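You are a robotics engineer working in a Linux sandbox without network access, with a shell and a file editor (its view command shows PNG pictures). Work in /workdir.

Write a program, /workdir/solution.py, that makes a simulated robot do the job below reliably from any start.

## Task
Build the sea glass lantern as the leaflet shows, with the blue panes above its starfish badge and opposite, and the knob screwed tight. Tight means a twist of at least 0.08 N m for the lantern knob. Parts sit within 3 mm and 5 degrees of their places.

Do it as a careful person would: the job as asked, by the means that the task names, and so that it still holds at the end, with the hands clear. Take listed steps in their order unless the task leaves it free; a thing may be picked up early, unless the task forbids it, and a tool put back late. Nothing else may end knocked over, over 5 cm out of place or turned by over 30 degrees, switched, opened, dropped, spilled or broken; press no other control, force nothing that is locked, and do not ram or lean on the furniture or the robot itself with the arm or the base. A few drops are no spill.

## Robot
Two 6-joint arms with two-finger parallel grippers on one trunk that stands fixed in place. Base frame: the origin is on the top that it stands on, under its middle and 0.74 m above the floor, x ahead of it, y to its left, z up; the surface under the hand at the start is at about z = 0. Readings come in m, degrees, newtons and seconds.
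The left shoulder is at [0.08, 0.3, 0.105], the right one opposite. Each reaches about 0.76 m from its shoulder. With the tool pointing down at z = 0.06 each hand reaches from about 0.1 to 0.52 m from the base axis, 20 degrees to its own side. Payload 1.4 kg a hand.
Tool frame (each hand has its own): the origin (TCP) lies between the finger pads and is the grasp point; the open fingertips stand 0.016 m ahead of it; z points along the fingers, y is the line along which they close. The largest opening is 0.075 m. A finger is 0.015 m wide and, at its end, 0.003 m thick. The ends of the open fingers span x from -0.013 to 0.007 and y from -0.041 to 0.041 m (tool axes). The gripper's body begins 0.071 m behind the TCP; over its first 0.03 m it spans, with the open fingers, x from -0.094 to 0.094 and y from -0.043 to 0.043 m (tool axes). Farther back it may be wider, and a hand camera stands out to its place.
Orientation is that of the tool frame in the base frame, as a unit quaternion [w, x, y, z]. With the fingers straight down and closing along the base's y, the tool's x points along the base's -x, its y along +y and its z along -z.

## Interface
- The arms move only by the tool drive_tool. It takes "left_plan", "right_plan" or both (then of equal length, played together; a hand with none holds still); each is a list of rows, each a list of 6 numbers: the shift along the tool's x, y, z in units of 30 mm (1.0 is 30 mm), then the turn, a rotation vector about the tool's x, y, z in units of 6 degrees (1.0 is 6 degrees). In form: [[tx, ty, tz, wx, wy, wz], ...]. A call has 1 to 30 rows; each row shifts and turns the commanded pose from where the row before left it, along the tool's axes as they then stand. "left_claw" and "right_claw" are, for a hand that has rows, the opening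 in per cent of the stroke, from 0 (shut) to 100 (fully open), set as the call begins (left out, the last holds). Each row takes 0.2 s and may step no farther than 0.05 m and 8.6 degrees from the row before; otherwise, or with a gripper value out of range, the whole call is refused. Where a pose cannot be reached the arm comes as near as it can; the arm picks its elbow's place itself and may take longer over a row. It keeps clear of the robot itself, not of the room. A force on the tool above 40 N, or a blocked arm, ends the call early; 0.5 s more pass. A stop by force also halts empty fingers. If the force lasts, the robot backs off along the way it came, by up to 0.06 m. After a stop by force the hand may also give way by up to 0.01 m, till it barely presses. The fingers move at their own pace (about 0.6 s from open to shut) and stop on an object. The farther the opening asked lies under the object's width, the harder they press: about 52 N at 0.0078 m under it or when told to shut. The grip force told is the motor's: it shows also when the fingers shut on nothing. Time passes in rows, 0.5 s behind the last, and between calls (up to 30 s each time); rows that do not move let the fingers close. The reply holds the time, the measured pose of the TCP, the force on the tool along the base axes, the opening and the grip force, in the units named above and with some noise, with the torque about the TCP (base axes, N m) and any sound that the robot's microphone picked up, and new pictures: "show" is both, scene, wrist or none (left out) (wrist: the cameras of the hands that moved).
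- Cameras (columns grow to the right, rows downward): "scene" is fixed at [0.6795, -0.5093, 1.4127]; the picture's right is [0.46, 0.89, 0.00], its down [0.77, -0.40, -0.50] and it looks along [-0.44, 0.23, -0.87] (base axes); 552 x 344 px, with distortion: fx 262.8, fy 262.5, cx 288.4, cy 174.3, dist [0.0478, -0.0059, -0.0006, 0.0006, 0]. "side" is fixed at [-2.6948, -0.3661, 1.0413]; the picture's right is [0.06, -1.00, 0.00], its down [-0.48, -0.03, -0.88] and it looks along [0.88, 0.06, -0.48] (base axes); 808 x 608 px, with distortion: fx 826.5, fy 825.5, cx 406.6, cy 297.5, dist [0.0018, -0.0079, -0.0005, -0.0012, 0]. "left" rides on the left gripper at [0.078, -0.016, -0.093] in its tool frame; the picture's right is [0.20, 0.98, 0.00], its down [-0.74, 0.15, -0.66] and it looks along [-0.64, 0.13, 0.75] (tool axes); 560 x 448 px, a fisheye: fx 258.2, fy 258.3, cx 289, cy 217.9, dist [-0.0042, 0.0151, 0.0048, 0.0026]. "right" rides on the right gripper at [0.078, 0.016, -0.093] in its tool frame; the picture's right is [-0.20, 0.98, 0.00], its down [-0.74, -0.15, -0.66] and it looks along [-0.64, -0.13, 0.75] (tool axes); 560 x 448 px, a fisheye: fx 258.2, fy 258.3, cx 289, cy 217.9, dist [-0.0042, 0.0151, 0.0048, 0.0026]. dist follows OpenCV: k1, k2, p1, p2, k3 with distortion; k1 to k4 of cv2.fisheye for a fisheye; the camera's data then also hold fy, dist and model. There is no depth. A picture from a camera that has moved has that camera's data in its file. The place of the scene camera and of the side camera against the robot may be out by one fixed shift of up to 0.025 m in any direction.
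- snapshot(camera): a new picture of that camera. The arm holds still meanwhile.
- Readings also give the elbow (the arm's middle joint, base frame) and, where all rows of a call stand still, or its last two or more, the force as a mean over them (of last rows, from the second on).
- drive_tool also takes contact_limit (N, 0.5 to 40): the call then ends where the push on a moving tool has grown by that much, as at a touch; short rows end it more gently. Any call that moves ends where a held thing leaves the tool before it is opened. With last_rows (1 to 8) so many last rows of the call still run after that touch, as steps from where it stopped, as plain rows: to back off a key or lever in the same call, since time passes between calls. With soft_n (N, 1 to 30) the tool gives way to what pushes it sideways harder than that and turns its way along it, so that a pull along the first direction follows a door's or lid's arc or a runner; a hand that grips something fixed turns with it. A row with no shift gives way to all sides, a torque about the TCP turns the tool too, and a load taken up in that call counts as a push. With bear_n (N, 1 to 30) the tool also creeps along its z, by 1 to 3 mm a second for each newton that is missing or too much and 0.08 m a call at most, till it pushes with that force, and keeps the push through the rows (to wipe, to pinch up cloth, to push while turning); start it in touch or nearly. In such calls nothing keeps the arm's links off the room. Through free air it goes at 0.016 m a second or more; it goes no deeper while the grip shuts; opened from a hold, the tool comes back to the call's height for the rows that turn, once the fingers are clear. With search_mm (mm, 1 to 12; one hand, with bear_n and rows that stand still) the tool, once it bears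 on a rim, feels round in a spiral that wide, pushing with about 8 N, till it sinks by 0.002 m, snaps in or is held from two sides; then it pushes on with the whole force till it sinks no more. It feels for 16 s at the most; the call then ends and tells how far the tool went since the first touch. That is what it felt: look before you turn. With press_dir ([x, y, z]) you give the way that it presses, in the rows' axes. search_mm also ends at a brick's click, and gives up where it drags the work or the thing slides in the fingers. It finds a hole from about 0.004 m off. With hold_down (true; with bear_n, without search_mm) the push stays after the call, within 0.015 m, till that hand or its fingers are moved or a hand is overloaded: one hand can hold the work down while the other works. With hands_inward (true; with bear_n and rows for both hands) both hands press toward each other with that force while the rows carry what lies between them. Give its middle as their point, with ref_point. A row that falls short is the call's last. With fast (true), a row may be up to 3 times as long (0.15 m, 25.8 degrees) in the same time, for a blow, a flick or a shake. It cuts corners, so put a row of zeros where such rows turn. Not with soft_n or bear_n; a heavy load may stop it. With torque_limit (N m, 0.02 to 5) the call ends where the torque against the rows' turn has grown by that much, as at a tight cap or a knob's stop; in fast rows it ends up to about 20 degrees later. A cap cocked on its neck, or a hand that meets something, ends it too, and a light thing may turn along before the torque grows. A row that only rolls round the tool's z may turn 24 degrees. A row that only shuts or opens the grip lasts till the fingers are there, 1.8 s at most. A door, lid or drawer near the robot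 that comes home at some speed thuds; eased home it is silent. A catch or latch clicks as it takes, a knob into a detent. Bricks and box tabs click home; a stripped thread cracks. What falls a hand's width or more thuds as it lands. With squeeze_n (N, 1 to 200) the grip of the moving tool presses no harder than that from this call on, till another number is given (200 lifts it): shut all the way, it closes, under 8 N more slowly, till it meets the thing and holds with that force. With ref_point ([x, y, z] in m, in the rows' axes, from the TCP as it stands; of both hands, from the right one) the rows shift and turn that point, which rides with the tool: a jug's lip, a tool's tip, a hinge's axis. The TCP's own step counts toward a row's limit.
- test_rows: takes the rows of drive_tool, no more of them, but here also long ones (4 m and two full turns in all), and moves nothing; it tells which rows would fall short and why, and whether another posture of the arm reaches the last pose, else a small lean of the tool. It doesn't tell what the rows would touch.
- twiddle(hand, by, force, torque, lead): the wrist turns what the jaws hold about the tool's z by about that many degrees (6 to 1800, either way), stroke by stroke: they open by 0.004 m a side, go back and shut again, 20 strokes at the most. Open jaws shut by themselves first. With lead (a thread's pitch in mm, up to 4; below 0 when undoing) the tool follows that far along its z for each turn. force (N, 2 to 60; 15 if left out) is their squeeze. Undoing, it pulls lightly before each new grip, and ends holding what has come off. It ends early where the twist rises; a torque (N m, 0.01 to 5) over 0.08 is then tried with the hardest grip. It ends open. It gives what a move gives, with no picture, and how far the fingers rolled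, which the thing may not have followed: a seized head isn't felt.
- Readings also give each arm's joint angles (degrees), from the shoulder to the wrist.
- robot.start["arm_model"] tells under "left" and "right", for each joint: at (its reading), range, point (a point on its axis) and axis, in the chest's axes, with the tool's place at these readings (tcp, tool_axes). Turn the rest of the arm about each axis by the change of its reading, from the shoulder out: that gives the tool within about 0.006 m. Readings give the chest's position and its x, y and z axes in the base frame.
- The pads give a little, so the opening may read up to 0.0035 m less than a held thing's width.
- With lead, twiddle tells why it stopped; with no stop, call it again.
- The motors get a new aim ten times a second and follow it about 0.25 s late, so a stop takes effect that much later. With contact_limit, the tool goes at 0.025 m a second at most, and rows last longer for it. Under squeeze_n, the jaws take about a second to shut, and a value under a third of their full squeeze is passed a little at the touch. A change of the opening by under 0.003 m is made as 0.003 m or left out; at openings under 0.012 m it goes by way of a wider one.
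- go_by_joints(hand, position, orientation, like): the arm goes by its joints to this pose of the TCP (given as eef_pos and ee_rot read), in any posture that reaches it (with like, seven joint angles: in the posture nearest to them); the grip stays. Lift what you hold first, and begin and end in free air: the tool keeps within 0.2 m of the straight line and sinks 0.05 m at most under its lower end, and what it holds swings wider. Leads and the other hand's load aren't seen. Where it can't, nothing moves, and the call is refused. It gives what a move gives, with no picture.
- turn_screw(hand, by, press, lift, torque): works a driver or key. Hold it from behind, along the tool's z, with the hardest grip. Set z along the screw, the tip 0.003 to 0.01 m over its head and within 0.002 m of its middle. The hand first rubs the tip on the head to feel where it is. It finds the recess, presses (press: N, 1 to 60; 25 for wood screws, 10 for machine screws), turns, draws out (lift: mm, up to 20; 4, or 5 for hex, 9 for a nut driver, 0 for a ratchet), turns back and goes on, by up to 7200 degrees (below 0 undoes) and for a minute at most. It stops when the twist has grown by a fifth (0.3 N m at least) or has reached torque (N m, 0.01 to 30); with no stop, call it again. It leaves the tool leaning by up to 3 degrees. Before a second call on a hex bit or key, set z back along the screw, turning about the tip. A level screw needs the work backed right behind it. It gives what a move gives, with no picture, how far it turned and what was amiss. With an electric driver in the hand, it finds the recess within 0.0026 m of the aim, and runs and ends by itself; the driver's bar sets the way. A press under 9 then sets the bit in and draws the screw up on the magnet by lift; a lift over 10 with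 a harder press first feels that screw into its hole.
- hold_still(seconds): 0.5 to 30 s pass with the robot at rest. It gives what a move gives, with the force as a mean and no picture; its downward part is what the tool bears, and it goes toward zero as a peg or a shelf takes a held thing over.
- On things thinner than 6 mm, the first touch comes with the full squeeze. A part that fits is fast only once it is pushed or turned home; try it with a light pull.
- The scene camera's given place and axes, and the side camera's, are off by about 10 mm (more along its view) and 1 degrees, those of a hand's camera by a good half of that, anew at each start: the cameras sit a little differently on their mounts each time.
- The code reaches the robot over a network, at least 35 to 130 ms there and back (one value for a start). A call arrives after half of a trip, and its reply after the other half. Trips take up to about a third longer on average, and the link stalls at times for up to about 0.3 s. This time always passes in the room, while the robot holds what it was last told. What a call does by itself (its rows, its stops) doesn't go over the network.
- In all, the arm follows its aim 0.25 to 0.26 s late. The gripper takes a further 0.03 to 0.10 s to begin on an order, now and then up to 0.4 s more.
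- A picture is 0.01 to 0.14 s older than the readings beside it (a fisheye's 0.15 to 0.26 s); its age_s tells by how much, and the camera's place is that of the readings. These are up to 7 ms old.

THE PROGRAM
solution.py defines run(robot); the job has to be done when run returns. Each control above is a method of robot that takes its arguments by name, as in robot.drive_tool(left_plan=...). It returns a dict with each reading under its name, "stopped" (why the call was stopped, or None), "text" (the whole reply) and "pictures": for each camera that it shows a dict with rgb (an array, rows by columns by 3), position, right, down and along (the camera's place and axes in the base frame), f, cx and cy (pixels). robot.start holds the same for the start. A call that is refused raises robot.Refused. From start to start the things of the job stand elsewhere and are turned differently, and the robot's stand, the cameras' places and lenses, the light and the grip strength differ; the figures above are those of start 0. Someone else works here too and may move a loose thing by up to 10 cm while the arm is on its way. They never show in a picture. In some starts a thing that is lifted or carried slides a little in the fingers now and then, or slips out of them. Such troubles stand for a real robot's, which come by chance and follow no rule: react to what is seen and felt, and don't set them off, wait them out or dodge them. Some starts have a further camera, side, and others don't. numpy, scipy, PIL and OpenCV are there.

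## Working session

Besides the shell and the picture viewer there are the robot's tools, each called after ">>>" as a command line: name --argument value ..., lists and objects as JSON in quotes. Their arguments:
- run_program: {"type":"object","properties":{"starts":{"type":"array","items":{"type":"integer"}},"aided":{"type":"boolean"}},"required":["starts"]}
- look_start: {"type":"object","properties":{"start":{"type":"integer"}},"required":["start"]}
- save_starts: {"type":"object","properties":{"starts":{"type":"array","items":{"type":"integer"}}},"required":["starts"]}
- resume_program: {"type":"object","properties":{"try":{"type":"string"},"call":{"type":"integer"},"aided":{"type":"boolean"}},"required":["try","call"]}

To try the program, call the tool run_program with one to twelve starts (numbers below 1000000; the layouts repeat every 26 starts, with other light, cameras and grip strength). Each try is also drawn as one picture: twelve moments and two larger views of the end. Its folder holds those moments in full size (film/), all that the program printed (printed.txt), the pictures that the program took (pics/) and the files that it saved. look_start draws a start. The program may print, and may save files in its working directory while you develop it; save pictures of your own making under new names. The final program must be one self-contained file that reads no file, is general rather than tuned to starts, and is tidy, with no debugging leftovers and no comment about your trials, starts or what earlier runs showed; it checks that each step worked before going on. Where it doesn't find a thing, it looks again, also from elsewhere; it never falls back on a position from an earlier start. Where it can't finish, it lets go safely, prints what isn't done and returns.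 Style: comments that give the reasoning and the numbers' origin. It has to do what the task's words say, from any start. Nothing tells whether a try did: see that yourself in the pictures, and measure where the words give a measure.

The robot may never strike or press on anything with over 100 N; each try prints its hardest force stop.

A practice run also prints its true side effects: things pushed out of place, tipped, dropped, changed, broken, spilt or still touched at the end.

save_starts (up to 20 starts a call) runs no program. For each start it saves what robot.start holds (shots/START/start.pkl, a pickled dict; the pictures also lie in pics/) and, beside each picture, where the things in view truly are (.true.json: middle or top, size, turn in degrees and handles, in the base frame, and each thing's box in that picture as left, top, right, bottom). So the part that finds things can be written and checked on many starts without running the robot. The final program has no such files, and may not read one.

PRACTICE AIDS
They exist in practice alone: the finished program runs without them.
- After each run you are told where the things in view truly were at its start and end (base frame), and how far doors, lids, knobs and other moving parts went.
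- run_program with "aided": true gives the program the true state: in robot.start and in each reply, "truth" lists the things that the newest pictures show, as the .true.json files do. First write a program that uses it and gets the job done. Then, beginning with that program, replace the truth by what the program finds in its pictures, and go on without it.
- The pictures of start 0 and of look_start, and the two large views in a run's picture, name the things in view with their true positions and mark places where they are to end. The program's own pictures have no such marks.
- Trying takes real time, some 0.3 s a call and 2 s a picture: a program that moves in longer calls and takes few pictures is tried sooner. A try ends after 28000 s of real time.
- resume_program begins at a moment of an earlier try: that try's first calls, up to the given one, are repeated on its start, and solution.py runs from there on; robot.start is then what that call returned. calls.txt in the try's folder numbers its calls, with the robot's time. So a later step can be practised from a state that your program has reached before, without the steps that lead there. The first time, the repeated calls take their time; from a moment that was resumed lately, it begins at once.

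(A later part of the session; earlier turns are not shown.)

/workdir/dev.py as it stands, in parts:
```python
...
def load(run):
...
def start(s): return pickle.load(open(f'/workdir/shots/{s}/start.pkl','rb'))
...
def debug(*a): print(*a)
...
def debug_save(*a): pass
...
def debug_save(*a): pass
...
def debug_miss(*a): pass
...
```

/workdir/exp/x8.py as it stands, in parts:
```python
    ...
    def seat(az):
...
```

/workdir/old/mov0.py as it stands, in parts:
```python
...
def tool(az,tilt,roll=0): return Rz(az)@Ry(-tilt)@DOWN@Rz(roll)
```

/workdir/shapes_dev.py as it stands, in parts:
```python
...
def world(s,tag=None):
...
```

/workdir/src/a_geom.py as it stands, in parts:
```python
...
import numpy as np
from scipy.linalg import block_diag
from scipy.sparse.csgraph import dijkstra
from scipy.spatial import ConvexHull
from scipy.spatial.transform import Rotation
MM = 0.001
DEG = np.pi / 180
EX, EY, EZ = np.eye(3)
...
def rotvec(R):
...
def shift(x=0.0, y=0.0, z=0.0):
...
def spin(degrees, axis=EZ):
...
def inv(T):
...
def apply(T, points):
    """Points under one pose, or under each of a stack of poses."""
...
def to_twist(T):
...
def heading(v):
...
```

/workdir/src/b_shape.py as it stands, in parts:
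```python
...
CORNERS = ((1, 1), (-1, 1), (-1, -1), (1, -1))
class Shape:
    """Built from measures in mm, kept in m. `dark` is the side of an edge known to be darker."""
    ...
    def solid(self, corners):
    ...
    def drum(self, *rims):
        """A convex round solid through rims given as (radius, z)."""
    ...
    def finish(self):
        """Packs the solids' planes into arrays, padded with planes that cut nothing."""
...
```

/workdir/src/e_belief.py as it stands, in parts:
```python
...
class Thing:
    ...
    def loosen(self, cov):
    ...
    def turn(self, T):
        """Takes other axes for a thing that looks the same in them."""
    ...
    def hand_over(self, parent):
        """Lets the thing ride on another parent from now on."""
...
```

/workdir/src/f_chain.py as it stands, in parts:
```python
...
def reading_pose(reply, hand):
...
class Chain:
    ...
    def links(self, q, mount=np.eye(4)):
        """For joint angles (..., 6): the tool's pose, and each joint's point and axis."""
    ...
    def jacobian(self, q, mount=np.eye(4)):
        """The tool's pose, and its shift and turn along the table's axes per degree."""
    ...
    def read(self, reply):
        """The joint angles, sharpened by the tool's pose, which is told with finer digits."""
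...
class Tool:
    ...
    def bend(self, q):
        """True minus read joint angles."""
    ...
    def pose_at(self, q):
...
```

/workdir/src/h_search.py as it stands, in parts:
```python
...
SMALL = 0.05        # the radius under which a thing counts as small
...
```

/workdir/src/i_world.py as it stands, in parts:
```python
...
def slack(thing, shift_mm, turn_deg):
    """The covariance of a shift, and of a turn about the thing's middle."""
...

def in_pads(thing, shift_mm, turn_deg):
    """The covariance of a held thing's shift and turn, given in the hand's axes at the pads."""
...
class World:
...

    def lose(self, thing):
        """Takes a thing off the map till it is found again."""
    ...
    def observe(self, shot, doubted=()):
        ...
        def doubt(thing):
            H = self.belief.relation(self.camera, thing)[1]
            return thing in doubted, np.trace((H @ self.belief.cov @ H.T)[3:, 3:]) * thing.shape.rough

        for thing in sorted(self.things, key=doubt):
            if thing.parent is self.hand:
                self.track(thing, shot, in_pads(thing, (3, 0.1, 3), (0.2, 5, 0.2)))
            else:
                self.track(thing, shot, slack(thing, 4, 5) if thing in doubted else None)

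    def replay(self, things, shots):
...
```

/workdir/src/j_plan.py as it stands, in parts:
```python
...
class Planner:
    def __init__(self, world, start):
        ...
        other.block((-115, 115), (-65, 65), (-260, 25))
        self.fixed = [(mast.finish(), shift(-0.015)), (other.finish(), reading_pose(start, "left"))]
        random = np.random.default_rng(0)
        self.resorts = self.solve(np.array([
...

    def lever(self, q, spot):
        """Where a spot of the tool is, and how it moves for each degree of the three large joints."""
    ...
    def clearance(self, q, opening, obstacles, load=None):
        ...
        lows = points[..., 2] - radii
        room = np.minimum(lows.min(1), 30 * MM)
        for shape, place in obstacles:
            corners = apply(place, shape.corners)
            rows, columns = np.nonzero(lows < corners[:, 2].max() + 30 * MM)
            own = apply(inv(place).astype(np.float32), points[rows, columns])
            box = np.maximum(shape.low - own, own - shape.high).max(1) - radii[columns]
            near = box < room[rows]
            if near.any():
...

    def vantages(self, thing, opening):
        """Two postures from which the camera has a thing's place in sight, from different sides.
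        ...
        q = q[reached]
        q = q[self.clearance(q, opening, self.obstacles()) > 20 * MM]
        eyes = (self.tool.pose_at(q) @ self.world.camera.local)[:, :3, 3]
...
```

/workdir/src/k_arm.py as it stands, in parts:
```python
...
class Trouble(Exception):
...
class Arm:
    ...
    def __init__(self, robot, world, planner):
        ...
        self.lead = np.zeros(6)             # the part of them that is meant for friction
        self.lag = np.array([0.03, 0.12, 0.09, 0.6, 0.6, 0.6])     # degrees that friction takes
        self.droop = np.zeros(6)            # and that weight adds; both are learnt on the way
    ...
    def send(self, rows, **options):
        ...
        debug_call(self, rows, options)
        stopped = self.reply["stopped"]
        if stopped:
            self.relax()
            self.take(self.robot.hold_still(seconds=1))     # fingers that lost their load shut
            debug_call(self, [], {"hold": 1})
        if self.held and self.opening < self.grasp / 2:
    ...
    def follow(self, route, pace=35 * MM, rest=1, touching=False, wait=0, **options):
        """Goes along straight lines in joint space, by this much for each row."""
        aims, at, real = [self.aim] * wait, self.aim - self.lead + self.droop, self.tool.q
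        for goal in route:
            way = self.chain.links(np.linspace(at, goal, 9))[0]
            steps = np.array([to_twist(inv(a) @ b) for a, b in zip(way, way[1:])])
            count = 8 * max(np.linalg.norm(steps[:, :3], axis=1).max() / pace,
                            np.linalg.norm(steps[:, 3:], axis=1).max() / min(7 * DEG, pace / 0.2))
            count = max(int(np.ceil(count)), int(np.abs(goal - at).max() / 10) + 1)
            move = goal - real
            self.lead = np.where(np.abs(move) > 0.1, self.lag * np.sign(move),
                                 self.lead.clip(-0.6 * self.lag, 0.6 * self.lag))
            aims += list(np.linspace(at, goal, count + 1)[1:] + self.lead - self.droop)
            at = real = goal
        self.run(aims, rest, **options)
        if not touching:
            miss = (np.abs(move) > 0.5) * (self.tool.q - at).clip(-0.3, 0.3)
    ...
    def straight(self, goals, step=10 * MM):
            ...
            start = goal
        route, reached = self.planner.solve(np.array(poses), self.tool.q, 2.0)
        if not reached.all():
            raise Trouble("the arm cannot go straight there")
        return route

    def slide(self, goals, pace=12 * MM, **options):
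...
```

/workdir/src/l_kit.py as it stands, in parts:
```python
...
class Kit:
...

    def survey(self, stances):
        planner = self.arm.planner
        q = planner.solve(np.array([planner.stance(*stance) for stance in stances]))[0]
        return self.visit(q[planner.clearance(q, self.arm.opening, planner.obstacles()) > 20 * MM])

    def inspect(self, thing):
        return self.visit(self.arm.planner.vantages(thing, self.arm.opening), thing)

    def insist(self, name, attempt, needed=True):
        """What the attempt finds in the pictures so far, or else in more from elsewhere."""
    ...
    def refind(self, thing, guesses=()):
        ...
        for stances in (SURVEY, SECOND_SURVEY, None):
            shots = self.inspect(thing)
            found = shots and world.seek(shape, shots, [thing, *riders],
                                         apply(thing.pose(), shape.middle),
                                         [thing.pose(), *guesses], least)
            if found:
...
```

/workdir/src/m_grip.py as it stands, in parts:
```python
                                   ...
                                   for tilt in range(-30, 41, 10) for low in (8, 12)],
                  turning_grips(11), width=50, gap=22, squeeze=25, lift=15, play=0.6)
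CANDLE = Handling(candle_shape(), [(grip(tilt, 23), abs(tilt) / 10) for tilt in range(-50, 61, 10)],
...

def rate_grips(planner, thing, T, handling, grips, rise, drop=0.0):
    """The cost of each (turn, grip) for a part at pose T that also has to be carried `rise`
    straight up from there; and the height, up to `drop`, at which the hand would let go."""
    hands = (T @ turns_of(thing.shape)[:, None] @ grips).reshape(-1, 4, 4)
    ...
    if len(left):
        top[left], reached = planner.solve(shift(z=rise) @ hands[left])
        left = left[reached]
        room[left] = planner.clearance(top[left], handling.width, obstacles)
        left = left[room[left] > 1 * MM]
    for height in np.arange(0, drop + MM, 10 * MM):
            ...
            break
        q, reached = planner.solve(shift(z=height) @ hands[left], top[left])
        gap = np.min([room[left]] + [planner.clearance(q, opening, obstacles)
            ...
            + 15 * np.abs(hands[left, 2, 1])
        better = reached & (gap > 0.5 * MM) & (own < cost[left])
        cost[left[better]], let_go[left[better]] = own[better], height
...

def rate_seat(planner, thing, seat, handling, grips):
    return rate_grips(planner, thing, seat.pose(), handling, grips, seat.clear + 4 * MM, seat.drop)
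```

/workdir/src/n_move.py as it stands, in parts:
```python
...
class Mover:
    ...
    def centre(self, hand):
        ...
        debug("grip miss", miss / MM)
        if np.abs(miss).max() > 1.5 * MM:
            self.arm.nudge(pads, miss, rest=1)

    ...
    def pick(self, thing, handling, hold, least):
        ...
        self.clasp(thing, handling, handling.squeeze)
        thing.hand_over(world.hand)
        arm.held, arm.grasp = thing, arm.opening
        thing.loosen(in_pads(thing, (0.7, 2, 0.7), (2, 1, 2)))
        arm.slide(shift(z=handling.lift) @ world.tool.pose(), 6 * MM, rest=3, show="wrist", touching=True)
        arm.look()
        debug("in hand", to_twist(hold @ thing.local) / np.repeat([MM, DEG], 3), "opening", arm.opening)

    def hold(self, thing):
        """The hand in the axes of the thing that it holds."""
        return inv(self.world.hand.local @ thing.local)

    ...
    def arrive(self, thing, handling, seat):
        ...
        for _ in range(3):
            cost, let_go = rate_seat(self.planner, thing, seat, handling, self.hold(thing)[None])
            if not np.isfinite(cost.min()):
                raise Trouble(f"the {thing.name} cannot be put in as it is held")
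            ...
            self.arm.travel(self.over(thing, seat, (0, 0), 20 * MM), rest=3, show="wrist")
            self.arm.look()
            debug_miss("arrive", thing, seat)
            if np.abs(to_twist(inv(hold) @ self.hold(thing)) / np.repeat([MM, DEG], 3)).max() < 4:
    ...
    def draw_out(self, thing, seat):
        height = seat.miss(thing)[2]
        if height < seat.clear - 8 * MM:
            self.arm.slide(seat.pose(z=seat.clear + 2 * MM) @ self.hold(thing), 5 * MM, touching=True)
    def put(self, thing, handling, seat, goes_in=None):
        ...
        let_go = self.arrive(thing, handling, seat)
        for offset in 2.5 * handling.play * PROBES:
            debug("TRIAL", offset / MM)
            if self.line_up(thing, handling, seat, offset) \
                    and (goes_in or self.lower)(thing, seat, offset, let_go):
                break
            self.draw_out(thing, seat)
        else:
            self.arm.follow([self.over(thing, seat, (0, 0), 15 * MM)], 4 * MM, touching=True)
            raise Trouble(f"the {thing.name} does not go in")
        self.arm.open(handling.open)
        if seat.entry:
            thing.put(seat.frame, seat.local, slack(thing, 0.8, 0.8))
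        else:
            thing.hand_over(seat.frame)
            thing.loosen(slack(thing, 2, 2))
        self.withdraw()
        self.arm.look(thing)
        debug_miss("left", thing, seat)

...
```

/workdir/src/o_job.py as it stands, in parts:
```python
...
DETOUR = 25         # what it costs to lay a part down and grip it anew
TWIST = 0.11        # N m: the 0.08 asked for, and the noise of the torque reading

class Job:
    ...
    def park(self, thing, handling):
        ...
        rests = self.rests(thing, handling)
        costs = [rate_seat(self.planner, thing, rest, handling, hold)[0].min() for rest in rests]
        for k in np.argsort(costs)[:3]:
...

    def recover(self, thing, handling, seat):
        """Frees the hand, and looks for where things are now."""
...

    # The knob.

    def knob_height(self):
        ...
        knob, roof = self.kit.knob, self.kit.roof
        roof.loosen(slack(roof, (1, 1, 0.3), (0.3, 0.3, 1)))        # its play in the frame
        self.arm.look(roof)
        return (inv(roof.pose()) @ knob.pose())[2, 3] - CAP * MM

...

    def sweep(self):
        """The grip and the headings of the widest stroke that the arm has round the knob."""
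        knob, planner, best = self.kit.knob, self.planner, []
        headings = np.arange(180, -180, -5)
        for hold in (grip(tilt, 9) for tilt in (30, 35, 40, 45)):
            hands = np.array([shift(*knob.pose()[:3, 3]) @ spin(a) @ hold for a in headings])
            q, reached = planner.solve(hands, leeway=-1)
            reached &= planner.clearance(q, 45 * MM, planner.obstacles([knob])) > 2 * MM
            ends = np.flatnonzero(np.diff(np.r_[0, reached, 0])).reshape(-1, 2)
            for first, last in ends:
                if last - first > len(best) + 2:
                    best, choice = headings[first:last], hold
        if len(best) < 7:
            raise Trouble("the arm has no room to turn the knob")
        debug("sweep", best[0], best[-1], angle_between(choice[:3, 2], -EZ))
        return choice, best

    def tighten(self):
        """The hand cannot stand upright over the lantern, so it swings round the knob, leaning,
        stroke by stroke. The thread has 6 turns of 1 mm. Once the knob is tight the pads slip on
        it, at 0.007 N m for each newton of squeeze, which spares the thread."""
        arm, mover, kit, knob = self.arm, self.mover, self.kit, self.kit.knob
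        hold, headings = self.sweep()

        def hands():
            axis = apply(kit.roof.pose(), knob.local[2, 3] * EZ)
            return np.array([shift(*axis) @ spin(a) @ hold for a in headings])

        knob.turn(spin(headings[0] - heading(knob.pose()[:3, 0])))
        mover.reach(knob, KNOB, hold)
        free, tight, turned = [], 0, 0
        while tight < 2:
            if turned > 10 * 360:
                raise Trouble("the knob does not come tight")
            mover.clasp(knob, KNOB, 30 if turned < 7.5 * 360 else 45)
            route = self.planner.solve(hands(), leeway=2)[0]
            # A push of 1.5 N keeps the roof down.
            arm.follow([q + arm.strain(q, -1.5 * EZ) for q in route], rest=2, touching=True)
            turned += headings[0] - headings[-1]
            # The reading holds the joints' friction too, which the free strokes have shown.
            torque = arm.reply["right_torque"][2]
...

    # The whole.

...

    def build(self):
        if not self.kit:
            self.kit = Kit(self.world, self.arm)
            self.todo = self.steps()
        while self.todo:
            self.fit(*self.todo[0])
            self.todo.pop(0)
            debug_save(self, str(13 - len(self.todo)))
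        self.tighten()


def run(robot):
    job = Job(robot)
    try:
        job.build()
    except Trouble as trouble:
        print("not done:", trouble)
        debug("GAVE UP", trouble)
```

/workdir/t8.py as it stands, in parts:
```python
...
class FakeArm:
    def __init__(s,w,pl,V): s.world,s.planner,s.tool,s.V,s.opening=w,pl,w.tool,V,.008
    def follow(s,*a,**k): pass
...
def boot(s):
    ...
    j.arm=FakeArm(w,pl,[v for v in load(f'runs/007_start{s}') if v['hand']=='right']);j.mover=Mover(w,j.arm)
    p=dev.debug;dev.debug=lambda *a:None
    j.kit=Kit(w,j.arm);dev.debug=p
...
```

View /workdir/v/m.png

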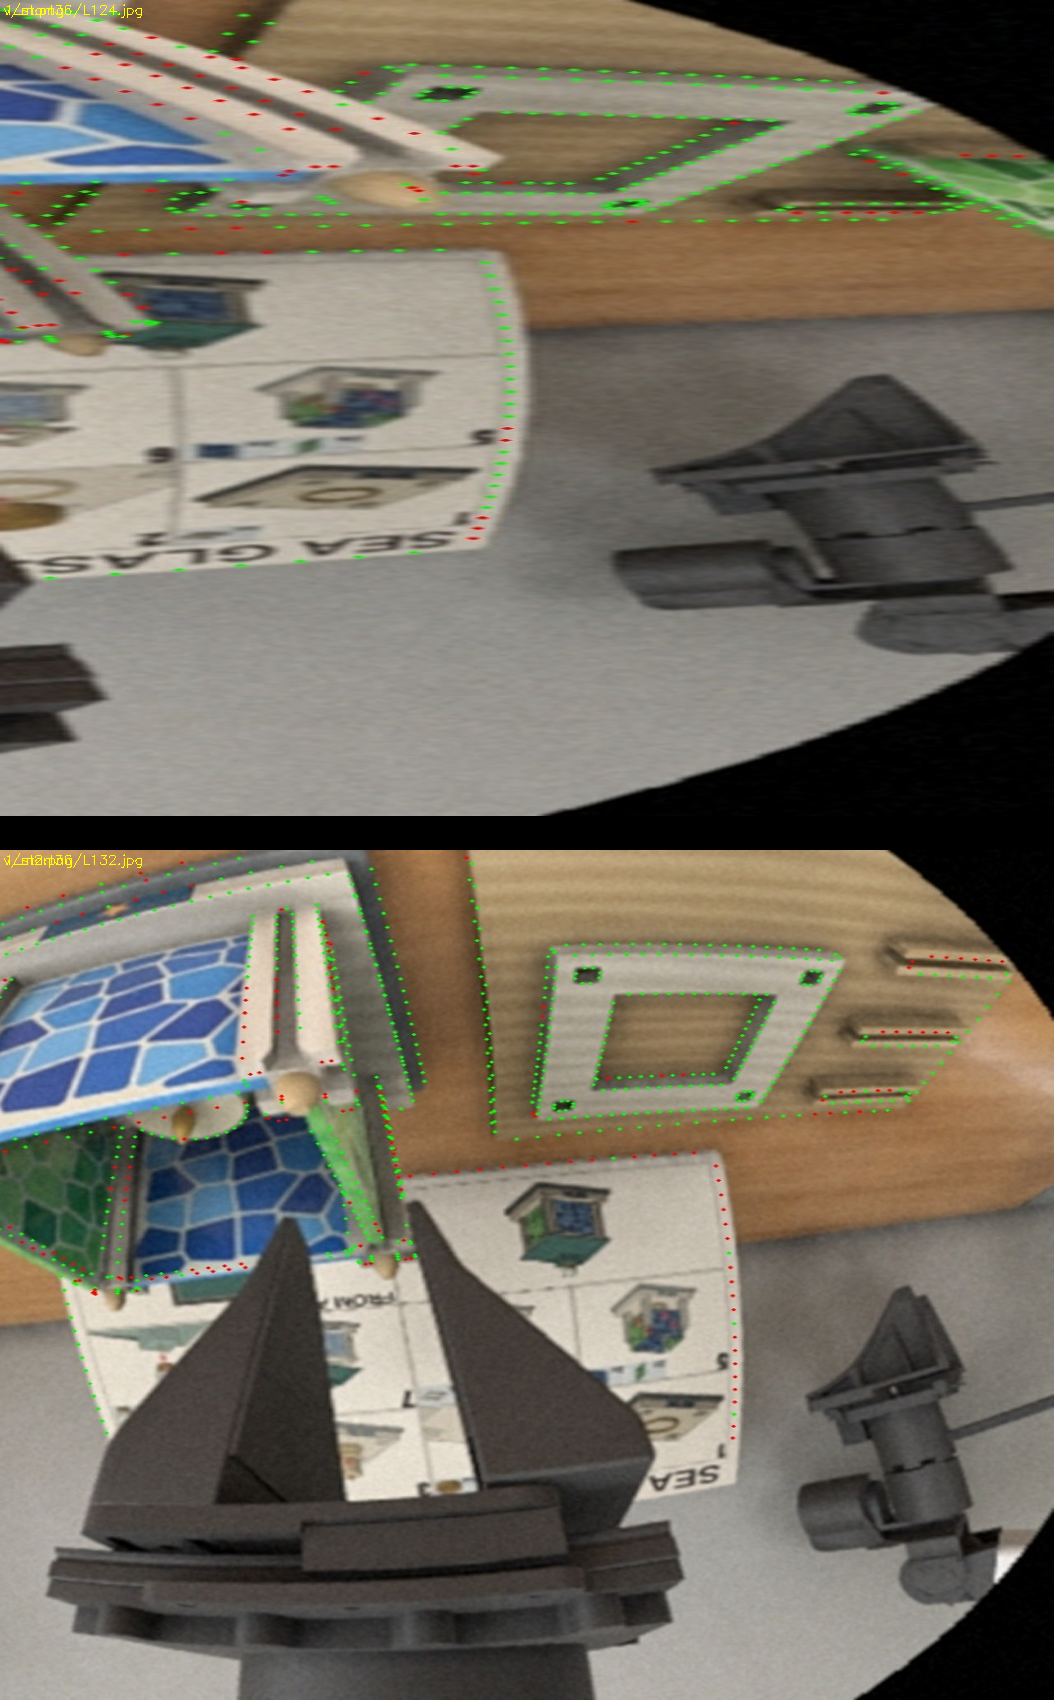

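```bash
cd /workdir && python - <<'E'
import re
def sub(f,a,b,n=1):
    s=open('src/'+f).read()
    assert s.count(a)>=1,(f,a)
    assert n!=1 or s.count(a)==1,(f,a,s.count(a))
    open('src/'+f,'w').write(s.replace(a,b))
sub('a_geom.py','from scipy.linalg import block_diag\n','from scipy.linalg import block_diag\nfrom scipy.optimize import lsq_linear\n')
# body
sub('j_plan.py','''        self.fixed = [(mast.finish(), shift(-0.015)), (other.finish(), reading_pose(start, "left"))]
''','''        # The arm's own foot is a plate with the first motor on it, and the shoulder above that.
        foot = Shape()
        foot.solid([(40 * x, y * wide, z) for x, y in CORNERS for wide, z in ((100, 0), (100, 20), (40, 70))])
        foot.drum((55, 60), (55, 150))
        self.fixed = [(mast.finish(), shift(-0.015)), (other.finish(), reading_pose(start, "left")),
                      (foot.finish(), shift(*self.chain.points[0, :2]))]
''')
sub('j_plan.py','''        room = np.minimum(lows.min(1), 30 * MM)
''','''        room = np.minimum(lows.min(1), 30 * MM)
        # The hand may meet its own upper arm, which the robot keeps some 60 mm clear.
        own, upper = points[:, :len(balls)] - joints[:, None, 1], joints[:, 2] - joints[:, 1]
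        share = np.clip(own @ upper[..., None] / (upper[0] @ upper[0]), 0, 1)
        apart = np.linalg.norm(own - share * upper[:, None], axis=2) - balls[:, 3]
        room = np.minimum(room, apart.min(1) - 60 * MM)
''')
sub('j_plan.py','''    def lever(self, q, spot):''','''    def nearest(self, target, q):
        """The joint readings near q for a pose; at a joint's limit the tool leans instead."""
        low, high = (self.limits + (-2, 2)).T
        weights = np.repeat([1, 0.02], 3)
        for _ in range(3):
            T, J = self.chain.jacobian(q + self.tool.bend(q), self.tool.mount)
            miss = np.r_[target[:3, 3] - T[:3, 3], rotvec(target[:3, :3] @ T[:3, :3].T)]
            q = q + lsq_linear(J * weights[:, None] / MM, miss * weights / MM, (low - q, high - q), "bvls").x
        return q

    def lever(self, q, spot):''')
sub('k_arm.py','''        route, reached = self.planner.solve(np.array(poses), self.tool.q, 2.0)
        if not reached.all():
            raise Trouble("the arm cannot go straight there")
        return route
''','''        route = [self.tool.q]
        for T in poses:
            route.append(self.planner.nearest(T, route[-1]))
            miss = to_twist(inv(T) @ self.tool.pose_at(route[-1]))
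            if np.linalg.norm(miss[:3]) > 2 * MM or np.linalg.norm(miss[3:]) > 6 * DEG:
                raise Trouble("the arm cannot go straight there")
        return route[1:]
''')
sub('k_arm.py','''        stopped = self.reply["stopped"]
''','''        stopped = self.reply["stopped"]
        # Friction and a light push leave a large joint under 2 degrees off its aim.
        if not stopped and np.abs(self.tool.q - self.aim)[:3].max() > 3.5:
            stopped = "the arm fell short of its aim"
''')
sub('k_arm.py','[0.03, 0.12, 0.09, 0.6','[0.03, 0.12, 0.04, 0.6')
sub('k_arm.py','''        aims, at, real = [self.aim] * wait, self.aim - self.lead + self.droop, self.tool.q
        for goal in route:
            way = self.chain.links(np.linspace(at, goal, 9))[0]
            steps = np.array([to_twist(inv(a) @ b) for a, b in zip(way, way[1:])])
            count = 8 * max(np.linalg.norm(steps[:, :3], axis=1).max() / pace,
                            np.linalg.norm(steps[:, 3:], axis=1).max() / min(7 * DEG, pace / 0.2))
            count = max(int(np.ceil(count)), int(np.abs(goal - at).max() / 10) + 1)
            move = goal - real
            self.lead = np.where(np.abs(move) > 0.1, self.lag * np.sign(move),
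                                 self.lead.clip(-0.6 * self.lag, 0.6 * self.lag))
            aims += list(np.linspace(at, goal, count + 1)[1:] + self.lead - self.droop)
            at = real = goal
        self.run(aims, rest, **options)
''','''        aims, at = [self.aim] * (1 + wait), self.tool.q
        for goal in route:
            move, at = goal - at, goal
            self.lead = np.where(np.abs(move) > 0.1, self.lag * np.sign(move),
                                 self.lead.clip(-0.6 * self.lag, 0.6 * self.lag))
            ends = aims[-1], goal + self.lead - self.droop
            way = self.chain.links(np.linspace(*ends, 9))[0]
            steps = np.array([to_twist(inv(a) @ b) for a, b in zip(way, way[1:])])
            count = 8 * max(np.linalg.norm(steps[:, :3], axis=1).max() / pace,
                            np.linalg.norm(steps[:, 3:], axis=1).max() / min(7.5 * DEG, pace / 0.2))
            aims += list(np.linspace(*ends, int(max(count, np.abs(move).max() / 10)) + 2)[1:])
        self.run(aims[1:], rest, **options)
''')
# world: planar doubt, riders after their carrier
sub('i_world.py','''def in_pads(thing''','''def sliding(thing, shift_mm, turn_deg):
    """The same for a thing that stays flat on the table."""
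    return slack(thing, np.array([shift_mm, shift_mm, 0]), np.array([0, 0, turn_deg]))


def in_pads(thing''')
sub('i_world.py','''            return thing in doubted, np.trace(''','''            return thing in last, np.trace(''')
sub('i_world.py','''        for thing in sorted(self.things, key=doubt):
            if thing.parent is self.hand:
                self.track(thing, shot, in_pads(thing, (3, 0.1, 3), (0.2, 5, 0.2)))
            else:
                self.track(thing, shot, slack(thing, 4, 5) if thing in doubted else None)
''','''        last = [member for thing in doubted for member in (thing, *self.riders(thing))]
        for thing in sorted(self.things, key=doubt):
            budged = None
            if thing.parent is self.hand:
                budged = in_pads(thing, (3, 0.1, 3), (0.2, 5, 0.2))
            elif thing in doubted:
                budged = slack(thing, 4, 5) if thing.shape.loose else sliding(thing, 4, 3)
            self.track(thing, shot, budged)
''')
sub('i_world.py','''    def lose(self, thing):''','''    def jostle(self, thing):
        """The base and the boards slide under a push of a few newtons on what they carry."""
        while thing is not None and thing.shape.loose:
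            thing = thing.parent
        if thing is not None:
            thing.loosen(sliding(thing, 0.8, 0.6))

    def lose(self, thing):''')
# grips
sub('m_grip.py','''        own = 0.06 * np.maximum(10 - spare, 0) ** 2 + 0.12 * np.maximum(6 - gap / MM, 0) ** 2 \\
            + 0.15''','''        # With the elbow bent less than 55 degrees the arm overshoots small steps by millimetres.
        own = 0.06 * np.maximum(10 - spare, 0) ** 2 + 0.06 * np.maximum(11 - gap / MM, 0) ** 2 \\
            + 0.008 * np.maximum(55 - top[left, 2], 0) ** 2 + 0.15''')
sub('m_grip.py','turning_grips(11), width=50, gap=22','turning_grips(11), width=50, gap=18')
sub('m_grip.py','''def rate_grips(planner, thing, T, handling, grips, rise, drop=0.0):''','''def rate_grips(planner, thing, T, handling, grips, rise, drop=0.0, leeway=0.0):''')
sub('m_grip.py','''    straight up from there; and the height, up to `drop`, at which the hand would let go."""''','''    straight up from there; and the height, up to `drop`, at which the hand would let go. A grip
    that is taken already is allowed some leeway (degrees at a limit, mm at an obstacle)."""''')
sub('m_grip.py','planner.solve(shift(z=rise) @ hands[left])','planner.solve(shift(z=rise) @ hands[left], None, leeway)')
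sub('m_grip.py','left = left[room[left] > 1 * MM]','left = left[room[left] > (1 - leeway) * MM]')
sub('m_grip.py','planner.solve(shift(z=height) @ hands[left], top[left])','planner.solve(shift(z=height) @ hands[left], top[left], leeway)')
sub('m_grip.py','better = reached & (gap > 0.5 * MM)','better = reached & (gap > (1 - leeway) * MM)')
sub('m_grip.py','''def rate_seat(planner, thing, seat, handling, grips):
    return rate_grips(planner, thing, seat.pose(), handling, grips, seat.clear + 4 * MM, seat.drop)''','''def rate_seat(planner, thing, seat, handling, grips, leeway=0.0):
    return rate_grips(planner, thing, seat.pose(), handling, grips, seat.clear + 4 * MM, seat.drop, leeway)''')
# mover
sub('n_move.py','''        if np.abs(miss).max() > 1.5 * MM:
''','''        if np.linalg.norm(miss) > 8 * MM:
            raise Trouble("something is in the hand's way")
        if np.abs(miss).max() > 1.5 * MM:
''')
sub('n_move.py','''        thing.hand_over(world.hand)
''','''        world.jostle(thing.parent)
        thing.hand_over(world.hand)
''')
sub('n_move.py','self.hold(thing)[None])\n','self.hold(thing)[None], 2)\n')
sub('n_move.py','''            self.arm.look()
            debug_miss("arrive", thing, seat)''','''            self.arm.look(*[seat.frame] * bool(seat.frame))
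            debug_miss("arrive", thing, seat)''')
sub('n_move.py','''                           touching=True)
            self.arm.look()
''','''                           touching=True)
            self.world.jostle(seat.frame)
            self.arm.look()
''')
sub('n_move.py','''                break
            self.draw_out(thing, seat)
''','''                break
            self.world.jostle(seat.frame)
            self.draw_out(thing, seat)
''')
sub('n_move.py','''        self.withdraw()
        self.arm.look(thing)''','''        self.withdraw()
        self.world.jostle(seat.frame)
        self.arm.look(thing)''')
sub('l_kit.py','''            shots = self.inspect(thing)
            found = shots and''','''            shots = self.inspect(thing)
            if shots and not thing.shape.loose and thing.fit.match > 0.75:
                return
            found = shots and''')
E
python - <<'E'
import os;os.chdir('/workdir')
from dev import *
w=World(start(29));pl=Planner(w,start(29))
d=pickle.load(open('v/body.pkl','rb'));print(type(d),[np.shape(x) for x in (d.values() if isinstance(d,dict) else d)])
Q,B=(d.values() if isinstance(d,dict) else d)
for n,X in(('free',Q),('blocked',B)):
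    X=np.array(X)[:, :6] if np.array(X).shape[1]==6 else np.array(X)[:,w.chain.used]
    c=pl.clearance(X,.04,pl.fixed)/MM;print(n,np.percentile(c,[0,5,25,50,75,90,95,99,100]).round(0))
E
```

```text
<class 'tuple'> [(5709, 6), (175, 6)]
free [-45. -17.  14.  30.  30.  30.  30.  30.  30.]
blocked [-50. -46. -30. -16.  -6.   4.   7.  12.  19.]
```

```bash
cd /workdir && cat > ed.py <<'E'
def sub(f,a,b,n=1):
    s=open('/workdir/src/'+f).read()
    assert s.count(a)>=1,(f,a)
    assert n!=1 or s.count(a)==1,(f,a,s.count(a))
    open('/workdir/src/'+f,'w').write(s.replace(a,b))
def between(f,a,b,new):
    """replaces from the start of a up to (not including) b; b None = to the end"""
    s=open('/workdir/src/'+f).read()
    assert s.count(a)==1,(f,a,s.count(a))
    i=s.index(a);j=len(s) if b is None else s.index(b,i+1)
    open('/workdir/src/'+f,'w').write(s[:i]+new+s[j:])
E
python - <<'E'
from ed import *
sub('j_plan.py','def vantages(self, thing, opening):','def vantages(self, thing, opening, load=None):')
sub('j_plan.py','q = q[self.clearance(q, opening, self.obstacles()) > 20 * MM]','q = q[self.clearance(q, opening, self.obstacles(), load) > 20 * MM]')
between('l_kit.py','    def survey(self, stances):','    def insist(','''    def survey(self, stances):
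        arm, planner = self.arm, self.arm.planner
        q = planner.solve(np.array([planner.stance(*stance) for stance in stances]))[0]
        return self.visit(q[planner.clearance(q, arm.opening, planner.obstacles(), arm.load) > 20 * MM])

    def inspect(self, thing):
        return self.visit(self.arm.planner.vantages(thing, self.arm.opening, self.arm.load), thing)

''')
sub('n_move.py','''        arm.slide(shift(z=handling.lift) @ world.tool.pose(), 6 * MM, rest=3, show="wrist", touching=True)
''','''        try:
            arm.slide(shift(z=handling.lift) @ world.tool.pose(), 6 * MM, rest=3, show="wrist", touching=True)
        except Trouble:     # it may still be in its rack, which must not be dragged along
            arm.held = None
            thing.hand_over(None)
            raise
''')
between('n_move.py','        for offset in 2.5 * handling.play','        self.arm.open(handling.open)\n        if seat.entry','''        try:
            for offset in 2.5 * handling.play * PROBES:
                debug("TRIAL", offset / MM)
                if self.line_up(thing, handling, seat, offset) \\
                        and (goes_in or self.lower)(thing, seat, offset, let_go):
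                    break
                self.draw_out(thing, seat)
            else:
                raise Trouble(f"the {thing.name} does not go in")
        except Trouble:
            if self.arm.held:
                self.draw_out(thing, seat)
                self.arm.follow([self.over(thing, seat, (0, 0), 15 * MM)], 4 * MM, touching=True)
            raise
''')
sub('n_move.py','''        height = seat.miss(thing)[2]
        if height < seat.clear - 8 * MM:''','''        self.world.jostle(seat.frame)
        if seat.miss(thing)[2] < seat.clear - 8 * MM:''')
between('o_job.py','    def recover(self','    # The knob.','''    def release(self, handling):
        self.arm.open(max(handling.open, self.arm.opening))
        with suppress(Trouble):
            self.mover.withdraw()

    def recover(self, thing, handling, seat, regrip):
        """Looks for where things are now. A part that is still held gets one more try as it is."""
        arm, kit = self.arm, self.kit
        if not arm.held:
            self.release(handling)
        kit.refind(kit.base)
        if arm.held and regrip:
            self.park(thing, handling)
        if not arm.held:
            if thing.parent in kit.racks.values():
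                kit.refind(thing.parent)
            kit.refind(thing, [seat.pose()])

    def bring(self, thing, handling, seat, whim):
        """Takes a part to its seat, laying it down on the way as often as its grips need."""
        for _ in range(4):
            goal = seat
            if not self.arm.held:
                hold, goal = self.choose(thing, handling, seat, whim)
                self.mover.pick(thing, handling, hold, 0.6 if whim else 0.75)
            self.mover.put(thing, handling, goal, self.catches if goal.frame is self.kit.roof else None)
            if goal is seat:
                break
            self.kit.refind(thing)
        if not self.seated(thing, seat):
            self.kit.inspect(thing)
        if not self.seated(thing, seat):
            raise Trouble("it does not sit in its place")

    def fit(self, thing, handling, seat):
        debug("=====", thing.name)
        for count in range(TRIES):
            try:
                if count:
                    self.recover(thing, handling, seat, count % 2 == 0)
                elif thing.shape.radius < SMALL:
                    self.kit.refind(thing)      # how a small part lies shows only from near by
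                if not self.seated(thing, seat):
                    self.bring(thing, handling, seat, 2 * count)
                thing.hand_over(seat.frame)
                return
            except Trouble as trouble:
                debug("TROUBLE", trouble)
                reason = trouble
        raise Trouble(f"{thing.name}: {reason}")

''')
sub('o_job.py','''        return thing in self.world.things and thing.fit.seen > 8 and thing.fit.match > 0.7 \\
''','''        return thing in self.world.things and not self.arm.held \\
            and thing.fit.seen > 8 and thing.fit.match > 0.7 \\
''')
sub('o_job.py','''TWIST = 0.11''','''TRIES = 8           # for each step
TWIST = 0.11''')
sub('o_job.py','rate_seat(self.planner, thing, rest, handling, hold)[0]','rate_seat(self.planner, thing, rest, handling, hold, 1)[0]')
between('o_job.py','    def sweep(self):','    # The whole.','''    def sweep(self):
        """The grip and the headings for a stroke round the knob, of up to 105 degrees. The less the
        hand leans, the less the soft wrist has to bear."""
        knob, planner = self.kit.knob, self.planner
        headings, strokes = np.arange(180, -180, -5), []
        for tilt in (30, 35, 40, 45):
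            hands = np.array([shift(*knob.pose()[:3, 3]) @ spin(a) @ grip(tilt, 9) for a in headings])
            q, reached = planner.solve(hands, leeway=-1)
            reached &= planner.clearance(q, 45 * MM, planner.obstacles([knob])) > 2 * MM
            for first, last in np.flatnonzero(np.diff(np.r_[0, reached, 0])).reshape(-1, 2):
                count = min(last - first, 22)
                strokes.append((count - 0.4 * tilt, tilt, headings[(first + last - count) // 2:][:count]))
        _, tilt, headings = max(strokes, key=lambda stroke: stroke[0], default=(0, 0, []))
        if len(headings) < 7:
            raise Trouble("the arm has no room to turn the knob")
        debug("sweep", headings[0], headings[-1], tilt)
        return grip(tilt, 9), headings

    def screw(self):
        """The hand cannot stand upright over the lantern, so it swings round the knob, leaning,
        stroke by stroke. The thread has 6 turns of 1 mm. Once the knob is tight the pads slip on
        it, at 0.007 N m for each newton of squeeze, which spares the thread."""
        arm, mover, kit, knob = self.arm, self.mover, self.kit, self.kit.knob
        hold, headings = self.sweep()
        middle = len(headings) // 2

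        def hands():
            axis = apply(kit.roof.pose(), knob.local[2, 3] * EZ)
            return np.array([shift(*axis) @ spin(a) @ hold for a in headings])

        def route():
            return self.planner.solve(hands())[0]

        knob.turn(spin(headings[middle] - heading(knob.pose()[:3, 0])))
        mover.reach(knob, KNOB, hold)
        arm.follow(route()[middle::-1], rest=2, touching=True)
        free, tight, turned = [], 0, 0
        while tight < 2:
            if turned > 10 * 360:
                raise Trouble("the knob does not come tight")
            mover.centre(hands()[0])
            mover.clasp(knob, KNOB, 30 if turned < 7.5 * 360 else 45)
            # A push of 1.5 N keeps the roof down.
            arm.follow([q + arm.strain(q, -1.5 * EZ) for q in route()[1:]], rest=2, touching=True)
            turned += headings[0] - headings[-1]
            # The reading holds the joints' friction too, which the free strokes have shown.
            torque = arm.reply["right_torque"][2]
            arm.follow(route()[-2::-1], rest=2, touching=True, wait=2, right_claw=arm.claw(42 * MM))
            arm.anchor()
            knob.loosen(slack(knob, 0.5, 0.5))
            height = self.knob_height()
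            debug("stroke", turned, "torque", torque, "height %.1f" % (height / MM), "match %.2f" % knob.fit.match)
            if free and height < 3.2 * MM and torque - np.median(free) > TWIST:
                tight += 1
            else:
                free, tight = free + [torque], 0
        arm.follow(route()[1:middle], touching=True)

    def tighten(self):
        for count in range(3):
            try:
                if count:
                    self.release(KNOB)
                    self.kit.refind(self.kit.base)
                self.screw()
                return self.release(KNOB)
            except Trouble as trouble:
                debug("TROUBLE", trouble)
                reason = trouble
        self.release(KNOB)
        raise reason

''')
sub('o_job.py','''        roof.loosen(slack(roof, (1, 1, 0.3), (0.3, 0.3, 1)))        # its play in the frame
''','''        roof.loosen(slack(roof, (1, 1, 0.3), (0.3, 0.3, 1)))        # its play in the frame
        self.world.jostle(roof)
''')
between('o_job.py','    def build(self):',None,'''    def build(self):
        if not self.kit:
            self.kit = Kit(self.world, self.arm)
            self.todo = self.steps()
        while self.todo:
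            self.fit(*self.todo[0])
            self.todo.pop(0)
            debug_save(self, str(13 - len(self.todo)))
        self.tighten()

    def leave(self):
        """Lays down what is still held, and takes the hand well clear of the lantern."""
        arm, thing = self.arm, self.arm.held
        if thing:
            handling = self.todo[0][1]
            with suppress(Trouble):
                self.park(thing, handling)
            if arm.held:        # then straight down, till it bears on something
                height = apply(thing.pose(), thing.shape.corners)[:, 2].min()
                with suppress(Trouble):
                    arm.slide(shift(z=-height) @ self.world.tool.pose(), 5 * MM, contact_limit=8)
                thing.hand_over(None)
                self.release(handling)
        if self.kit:
            self.kit.survey(SURVEY[:1])


def run(robot):
    job = Job(robot)
    try:
        job.build()
        debug("DONE")
    except Trouble as trouble:
        debug("GAVE UP", trouble)
        left = [f"fit the {thing.name}" for thing, _, _ in job.todo] if job.kit else ["fit all parts"]
        print(f"Stopped: {trouble}. Not done:", ", ".join(left + ["tighten the knob"]))
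    with suppress(Trouble):
        job.leave()
''')
E
sed -i 's/dev.debug=lambda \*a:None/dev.debug=lambda *a:None/' t8.py; sed -i 's/s.world,s.planner,s.tool,s.V,s.opening=w,pl,w.tool,V,.008/s.world,s.planner,s.tool,s.V,s.opening,s.load=w,pl,w.tool,V,.008,None/' t8.py
(time python t5.py all 1 4 2>&1 | cut -c1-130) 2>&1 | paste - - | cut -c1-200
```

```text
== layout 1	choose brass candle holder cost 3.9 tilt -10 height 30 goal 1 [ 0.    0.    1.    0.4  -0.18  0.03]
      vant 2,2 paths 1 2 room 45.0 8.3 8.3 up 20 letgo 0 t 1.0 0.3 	choose battery candle cost 2.8 tilt -10 height 41 goal 1 [ 0.    0.    1.    0.4  -0.18  0.04]
      vant 2,2 paths 1 2 room 45.0 12.6 12.6 up 20 letgo 0 t 0.8 0.3 	choose lantern post cost 9.7 tilt 68 height 98 goal 1 [ 0.    0.    1.    0.47 -0.18  0.01]
      vant 2,2 paths 2 2 room 60.0 11.3 11.3 up 20 letgo 0 t 0.3 0.3 	choose lantern post cost 11.9 tilt 54 height 111 goal 1 [ 0.    0.    1.    0.4  -0.11  0.01]
      vant 2,2 paths 2 2 room 52.5 11.3 11.3 up 20 letgo 0 t 0.3 0.4 	choose lantern post cost 6.7 tilt 46 height 82 goal 1 [ 0.    0.    1.    0.4  -0.24  0.01]
      vant 2,2 paths 1 1 room 60.0 11.3 11.3 up 20 letgo 0 t 0.4 0.1 	choose lantern post cost 5.4 tilt 36 height 73 goal 1 [ 0.    0.    1.    0.33 -0.18  0.01]
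      vant 2,2 paths 1 2 room 67.5 11.3 11.3 up 20 letgo 0 t 0.5 0.4 	choose blue mosaic pane cost 11.6 tilt 55 height 65 goal 1 [ 0.    0.    1.    0.43 -0.14  0.03]
      vant 2,2 paths 3 2 room 75.0 8.3 8.3 up 20 letgo 30 t 0.3 0.4 	choose blue mosaic pane cost 5.7 tilt 55 height 85 goal 1 [ 0.    0.    1.    0.36 -0.21  0.03]
      vant 2,2 paths 2 2 room 52.5 8.3 8.3 up 20 letgo 10 t 0.3 0.4 	choose green mosaic pane cost 1.3 tilt 30 height 87 goal 1 [ 0.    0.    1.    0.43 -0.21  0.03]
      vant 2,2 paths 2 2 room 52.5 8.3 8.3 up 20 letgo 0 t 0.3 0.4 	choose green mosaic pane cost 1.1 tilt 25 height 87 goal 1 [ 0.    0.    1.    0.36 -0.14  0.03]
      vant 2,2 paths 2 1 room 52.5 8.3 8.3 up 20 letgo 0 t 0.3 0.2 	choose lantern top frame cost 4.2 tilt -20 height 21 goal 1 [ 0.    0.    1.    0.4  -0.18  0.13]
      vant 2,2 paths 2 3 room 45.0 9.3 9.3 up 20 letgo 0 t 0.2 1.0 	choose lantern roof cost 2.2 tilt 30 height 53 goal 1 [ 0.    0.    1.    0.4  -0.18  0.13]
      vant 2,2 paths 2 2 room 45.0 12.4 12.4 up 20 letgo 0 t 0.1 0.5 	choose lantern knob cost 0.1 tilt 35 height 26 goal 1 [ 0.    0.    1.    0.4  -0.18  0.19]
      vant 2,2 paths 2 2 room 45.0 12.7 12.5 up 20 letgo 0 t 0.4 0.3 	sweep 75 -30 30
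== layout 4	choose brass candle holder cost 10.9 tilt -30 height 28 goal 1 [ 0.    0.    1.    0.4  -0.24  0.03]
      vant 2,2 paths 2 None room 82.5 6.8 8.3 up 20 letgo 0 t 0.8 5.1 !!!	choose battery candle cost 2.8 tilt -10 height 41 goal 1 [ 0.    0.    1.    0.4  -0.24  0.04]
      vant 2,2 paths 1 2 room 45.0 12.6 12.6 up 20 letgo 0 t 0.7 0.3 	choose lantern post cost 9.1 tilt 68 height 98 goal 1 [ 0.    0.    1.    0.47 -0.24  0.01]
      vant 2,2 paths 2 2 room 60.0 11.3 11.3 up 20 letgo 0 t 0.3 0.3 	choose lantern post cost 11.5 tilt 54 height 111 goal 1 [ 0.    0.    1.    0.4  -0.18  0.01]
      vant 2,2 paths 1 2 room 52.5 11.3 11.3 up 20 letgo 0 t 0.3 0.3 	choose lantern post cost 7.0 tilt 46 height 82 goal 1 [ 0.    0.    1.    0.4  -0.31  0.01]
      vant 2,2 paths 1 2 room 60.0 11.3 11.3 up 20 letgo 0 t 0.3 0.2 	choose lantern post cost 5.6 tilt 40 height 73 goal 1 [ 0.    0.    1.    0.33 -0.24  0.01]
      vant 2,2 paths 2 2 room 67.5 11.3 11.3 up 20 letgo 0 t 0.4 0.4 	choose blue mosaic pane cost 3.0 tilt 45 height 86 goal 1 [ 0.    0.    1.    0.43 -0.21  0.03]
      vant 2,2 paths 2 2 room 52.5 8.3 8.3 up 20 letgo 0 t 0.4 0.4 	choose blue mosaic pane cost 1.8 tilt 40 height 87 goal 1 [ 0.    0.    1.    0.36 -0.28  0.03]
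      vant 2,2 paths 2 2 room 60.0 8.3 8.3 up 20 letgo 0 t 0.4 0.4 	choose green mosaic pane cost 1.5 tilt 35 height 87 goal 1 [ 0.    0.    1.    0.43 -0.28  0.03]
      vant 2,2 paths 2 2 room 60.0 8.3 8.3 up 20 letgo 0 t 0.3 0.4 	choose green mosaic pane cost 1.3 tilt 30 height 87 goal 1 [ 0.    0.    1.    0.36 -0.21  0.03]
      vant 2,2 paths 2 1 room 52.5 8.3 8.3 up 20 letgo 0 t 0.3 0.2 	choose lantern top frame cost 6.0 tilt -25 height 21 goal 1 [ 0.    0.    1.    0.4  -0.24  0.13]
      vant 2,2 paths 2 3 room 45.0 6.6 9.3 up 20 letgo 0 t 0.2 0.8 	choose lantern roof cost 2.4 tilt 30 height 53 goal 1 [ 0.    0.    1.    0.4  -0.24  0.13]
      vant 2,2 paths 2 2 room 45.0 12.4 12.4 up 20 letgo 0 t 0.1 0.6 	choose lantern knob cost 0.2 tilt 35 height 26 goal 1 [ 0.    0.    1.    0.4  -0.24  0.19]
      vant 2,2 paths 2 2 room 82.5 9.4 12.5 up 20 letgo 0 t 0.4 0.3 	sweep 60 -45 30
	real	0m25.565s
user	0m38.722s	sys	0m0.332s
```

```bash
cd /workdir && (python t8.py holder,candle,knob 4 22 18 11 > v/a.txt 2>&1 & python t8.py holder,candle,knob 3 16 19 25 10 0 > v/b.txt 2>&1; wait); cat v/a.txt v/b.txt | sed 's/goal \([0-9]*\) \[ *\S* *\S* *\(\S*\) .*/goal \1 up \2/; s/ letgo.*t / t /; s/  */ /g; s/\[.*\]//' | tr '\n' '|' | sed 's/== layout/\n== layout/g'
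```

```text
== layout 4|candle holder |choose candle holder cost 11.5 tilt -20 height 31 goal 1 up 1.| vant 2,2 paths 2 2 room 45.0 8.3 8.3 up 20 t 1.5 1.5 |candle |choose candle cost 2.8 tilt -10 height 41 goal 1 up 1.| vant 2,2 paths 1 2 room 45.0 12.6 12.6 up 20 t 2.0 0.5 |knob |choose knob cost 0.3 tilt 35 height 26 goal 1 up 1.| vant 2,2 paths 3 2 room 82.5 8.4 12.5 up 20 t 0.5 1.3 |
== layout 22|candle holder |choose candle holder cost 3.6 tilt 0 height 28 goal 1 up 1.| vant 2,2 paths 1 1 room 67.5 8.3 8.3 up 20 t 2.1 0.4 |candle |choose candle cost 7.3 tilt -10 height 41 goal 1 up 1.| vant 2,2 paths 2 2 room 45.0 7.0 12.6 up 20 t 1.7 2.8 |knob |choose knob cost 0.2 tilt 35 height 26 goal 1 up 1.| vant 2,2 paths None 2 room 45.0 13.0 12.5 up 20 t 0.7 1.6 !!!|
== layout 18|candle holder |choose candle holder cost 6.7 tilt -10 height 30 goal 1 up 1.| vant 2,2 paths 1 2 room 45.0 8.3 8.3 up 20 t 3.4 0.5 |candle |choose candle cost 2.8 tilt -10 height 41 goal 1 up 1.| vant 2,2 paths 1 2 room 45.0 12.6 12.6 up 20 t 1.7 0.4 |knob |choose knob cost 2.5 tilt 20 height 26 goal 1 up 1.| vant 2,2 paths 3 2 room 90.0 7.3 12.5 up 20 t 0.5 1.8 |
== layout 11|candle holder |choose candle holder cost 3.6 tilt 0 height 28 goal 1 up 1.| vant 2,2 paths 1 2 room 67.5 8.3 8.3 up 20 t 2.2 0.5 |candle |choose candle cost 3.5 tilt -30 height 43 goal 1 up 1.| vant 2,2 paths 1 2 room 45.0 12.4 12.4 up 20 t 1.5 0.4 |knob |choose knob cost 26.4 tilt -30 height 29 goal 2 up 1.| vant 2,2 paths None 2 room 45.0 12.7 12.7 up 20 t 4.9 1.9 !!!|choose knob cost 0.2 tilt 35 height 26 goal 1 up 1.| vant 2,2 paths 1 2 room 37.5 12.5 12.5 up 20 t 1.3 0.4 |
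== layout 3|candle holder |choose candle holder cost 3.5 tilt 0 height 28 goal 1 up 1.| vant 2,2 paths 1 1 room 37.5 8.3 8.3 up 20 t 1.9 0.2 |candle |choose candle cost 32.6 tilt -105 height 23 goal 12 up 0.| vant 2,2 paths 1 2 room 52.5 12.3 12.3 up 20 t 4.4 0.3 |choose candle cost 10.4 tilt -50 height 43 goal 1 up 1.| vant 2,2 paths 1 2 room 30.0 -4.1 12.3 up 20 t 1.0 0.3 !!!|knob |choose knob cost 39.3 tilt 135 height 11 goal 7 up -0.03| !!! no straight way for the hand|
== layout 16|candle holder |choose candle holder cost 3.5 tilt 0 height 28 goal 1 up 1.| vant 2,2 paths 1 1 room 75.0 8.3 8.3 up 20 t 1.5 0.3 |candle |choose candle cost 32.4 tilt -105 height 23 goal 12 up 0.| vant 2,2 paths 1 2 room 45.0 12.3 12.3 up 20 t 4.0 0.5 |choose candle cost 6.3 tilt -50 height 43 goal 1 up 1.| vant 2,2 paths 1 2 room 37.5 12.4 12.3 up 20 t 1.5 0.5 |knob |choose knob cost 0.2 tilt 35 height 26 goal 1 up 1.| vant 2,2 paths 2 2 room 45.0 12.5 12.5 up 20 t 1.0 0.7 |
== layout 19|candle holder |choose candle holder cost 3.4 tilt 0 height 28 goal 1 up 1.| vant 2,2 paths 1 2 room 45.0 8.3 8.3 up 20 t 1.5 0.3 |candle |choose candle cost 32.5 tilt -105 height 23 goal 12 up 0.| vant 2,2 paths 1 2 room 52.5 12.3 12.3 up 20 t 4.3 0.3 |choose candle cost 9.6 tilt -50 height 43 goal 1 up 1.| vant 2,2 paths 1 1 room 30.0 -3.1 12.3 up 20 t 1.5 0.2 !!!|knob |choose knob cost 41.7 tilt 135 height 11 goal 7 up -0.03| vant 2,2 paths None 1 room 37.5 10.4 9.3 up 20 t 3.8 2.1 !!!|choose knob cost 7.4 tilt 65 height 22 goal 1 up 1.| vant 2,2 paths 1 2 room 30.0 6.4 12.7 up 20 t 0.3 0.6 |
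== layout 25|candle holder |choose candle holder cost 4.1 tilt -10 height 30 goal 1 up 1.| vant 2,2 paths 1 2 room 45.0 8.3 8.3 up 20 t 0.8 0.2 |candle |choose candle cost 32.4 tilt -105 height 23 goal 11 up 0.| vant 2,2 paths 1 2 room 67.5 12.3 12.3 up 20 t 2.3 0.2 |choose candle cost 6.4 tilt -50 height 43 goal 1 up 1.| vant 2,2 paths 1 1 room 45.0 12.3 12.3 up 20 t 0.3 0.2 |knob |choose knob cost 0.3 tilt 35 height 26 goal 1 up 1.| vant 2,2 paths None 2 room 60.0 12.5 12.5 up 20 t 0.3 1.4 !!!|
== layout 10|candle holder |choose candle holder cost 3.8 tilt 0 height 28 goal 1 up 1.| vant 2,2 paths 1 2 room 45.0 8.3 8.3 up 20 t 0.8 0.3 |candle |choose candle cost 2.8 tilt -10 height 41 goal 1 up 1.| vant 2,2 paths 1 2 room 45.0 12.6 12.6 up 20 t 0.7 0.3 |knob |choose knob cost 39.2 tilt -120 height 16 goal 13 up -0.03| vant 2,2 paths 2 2 room 45.0 10.2 9.2 up 20 t 2.0 0.7 |choose knob cost 8.6 tilt 60 height 23 goal 1 up 1.| vant 2,2 paths 2 2 room 45.0 8.5 12.7 up 20 t 0.2 0.4 |
== layout 0|candle holder |choose candle holder cost 3.9 tilt -10 height 30 goal 1 up 1.| vant 2,2 paths 1 2 room 45.0 8.3 8.3 up 20 t 0.8 0.3 |candle |choose candle cost 2.8 tilt -10 height 41 goal 1 up 1.| vant 2,2 paths 1 2 room 45.0 12.6 12.6 up 20 t 0.7 0.2 |knob |choose knob cost 7.6 tilt 65 height 22 goal 1 up 1.| vant 2,2 paths 3 2 room 45.0 10.2 12.7 up 20 t 0.2 1.0 |
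```

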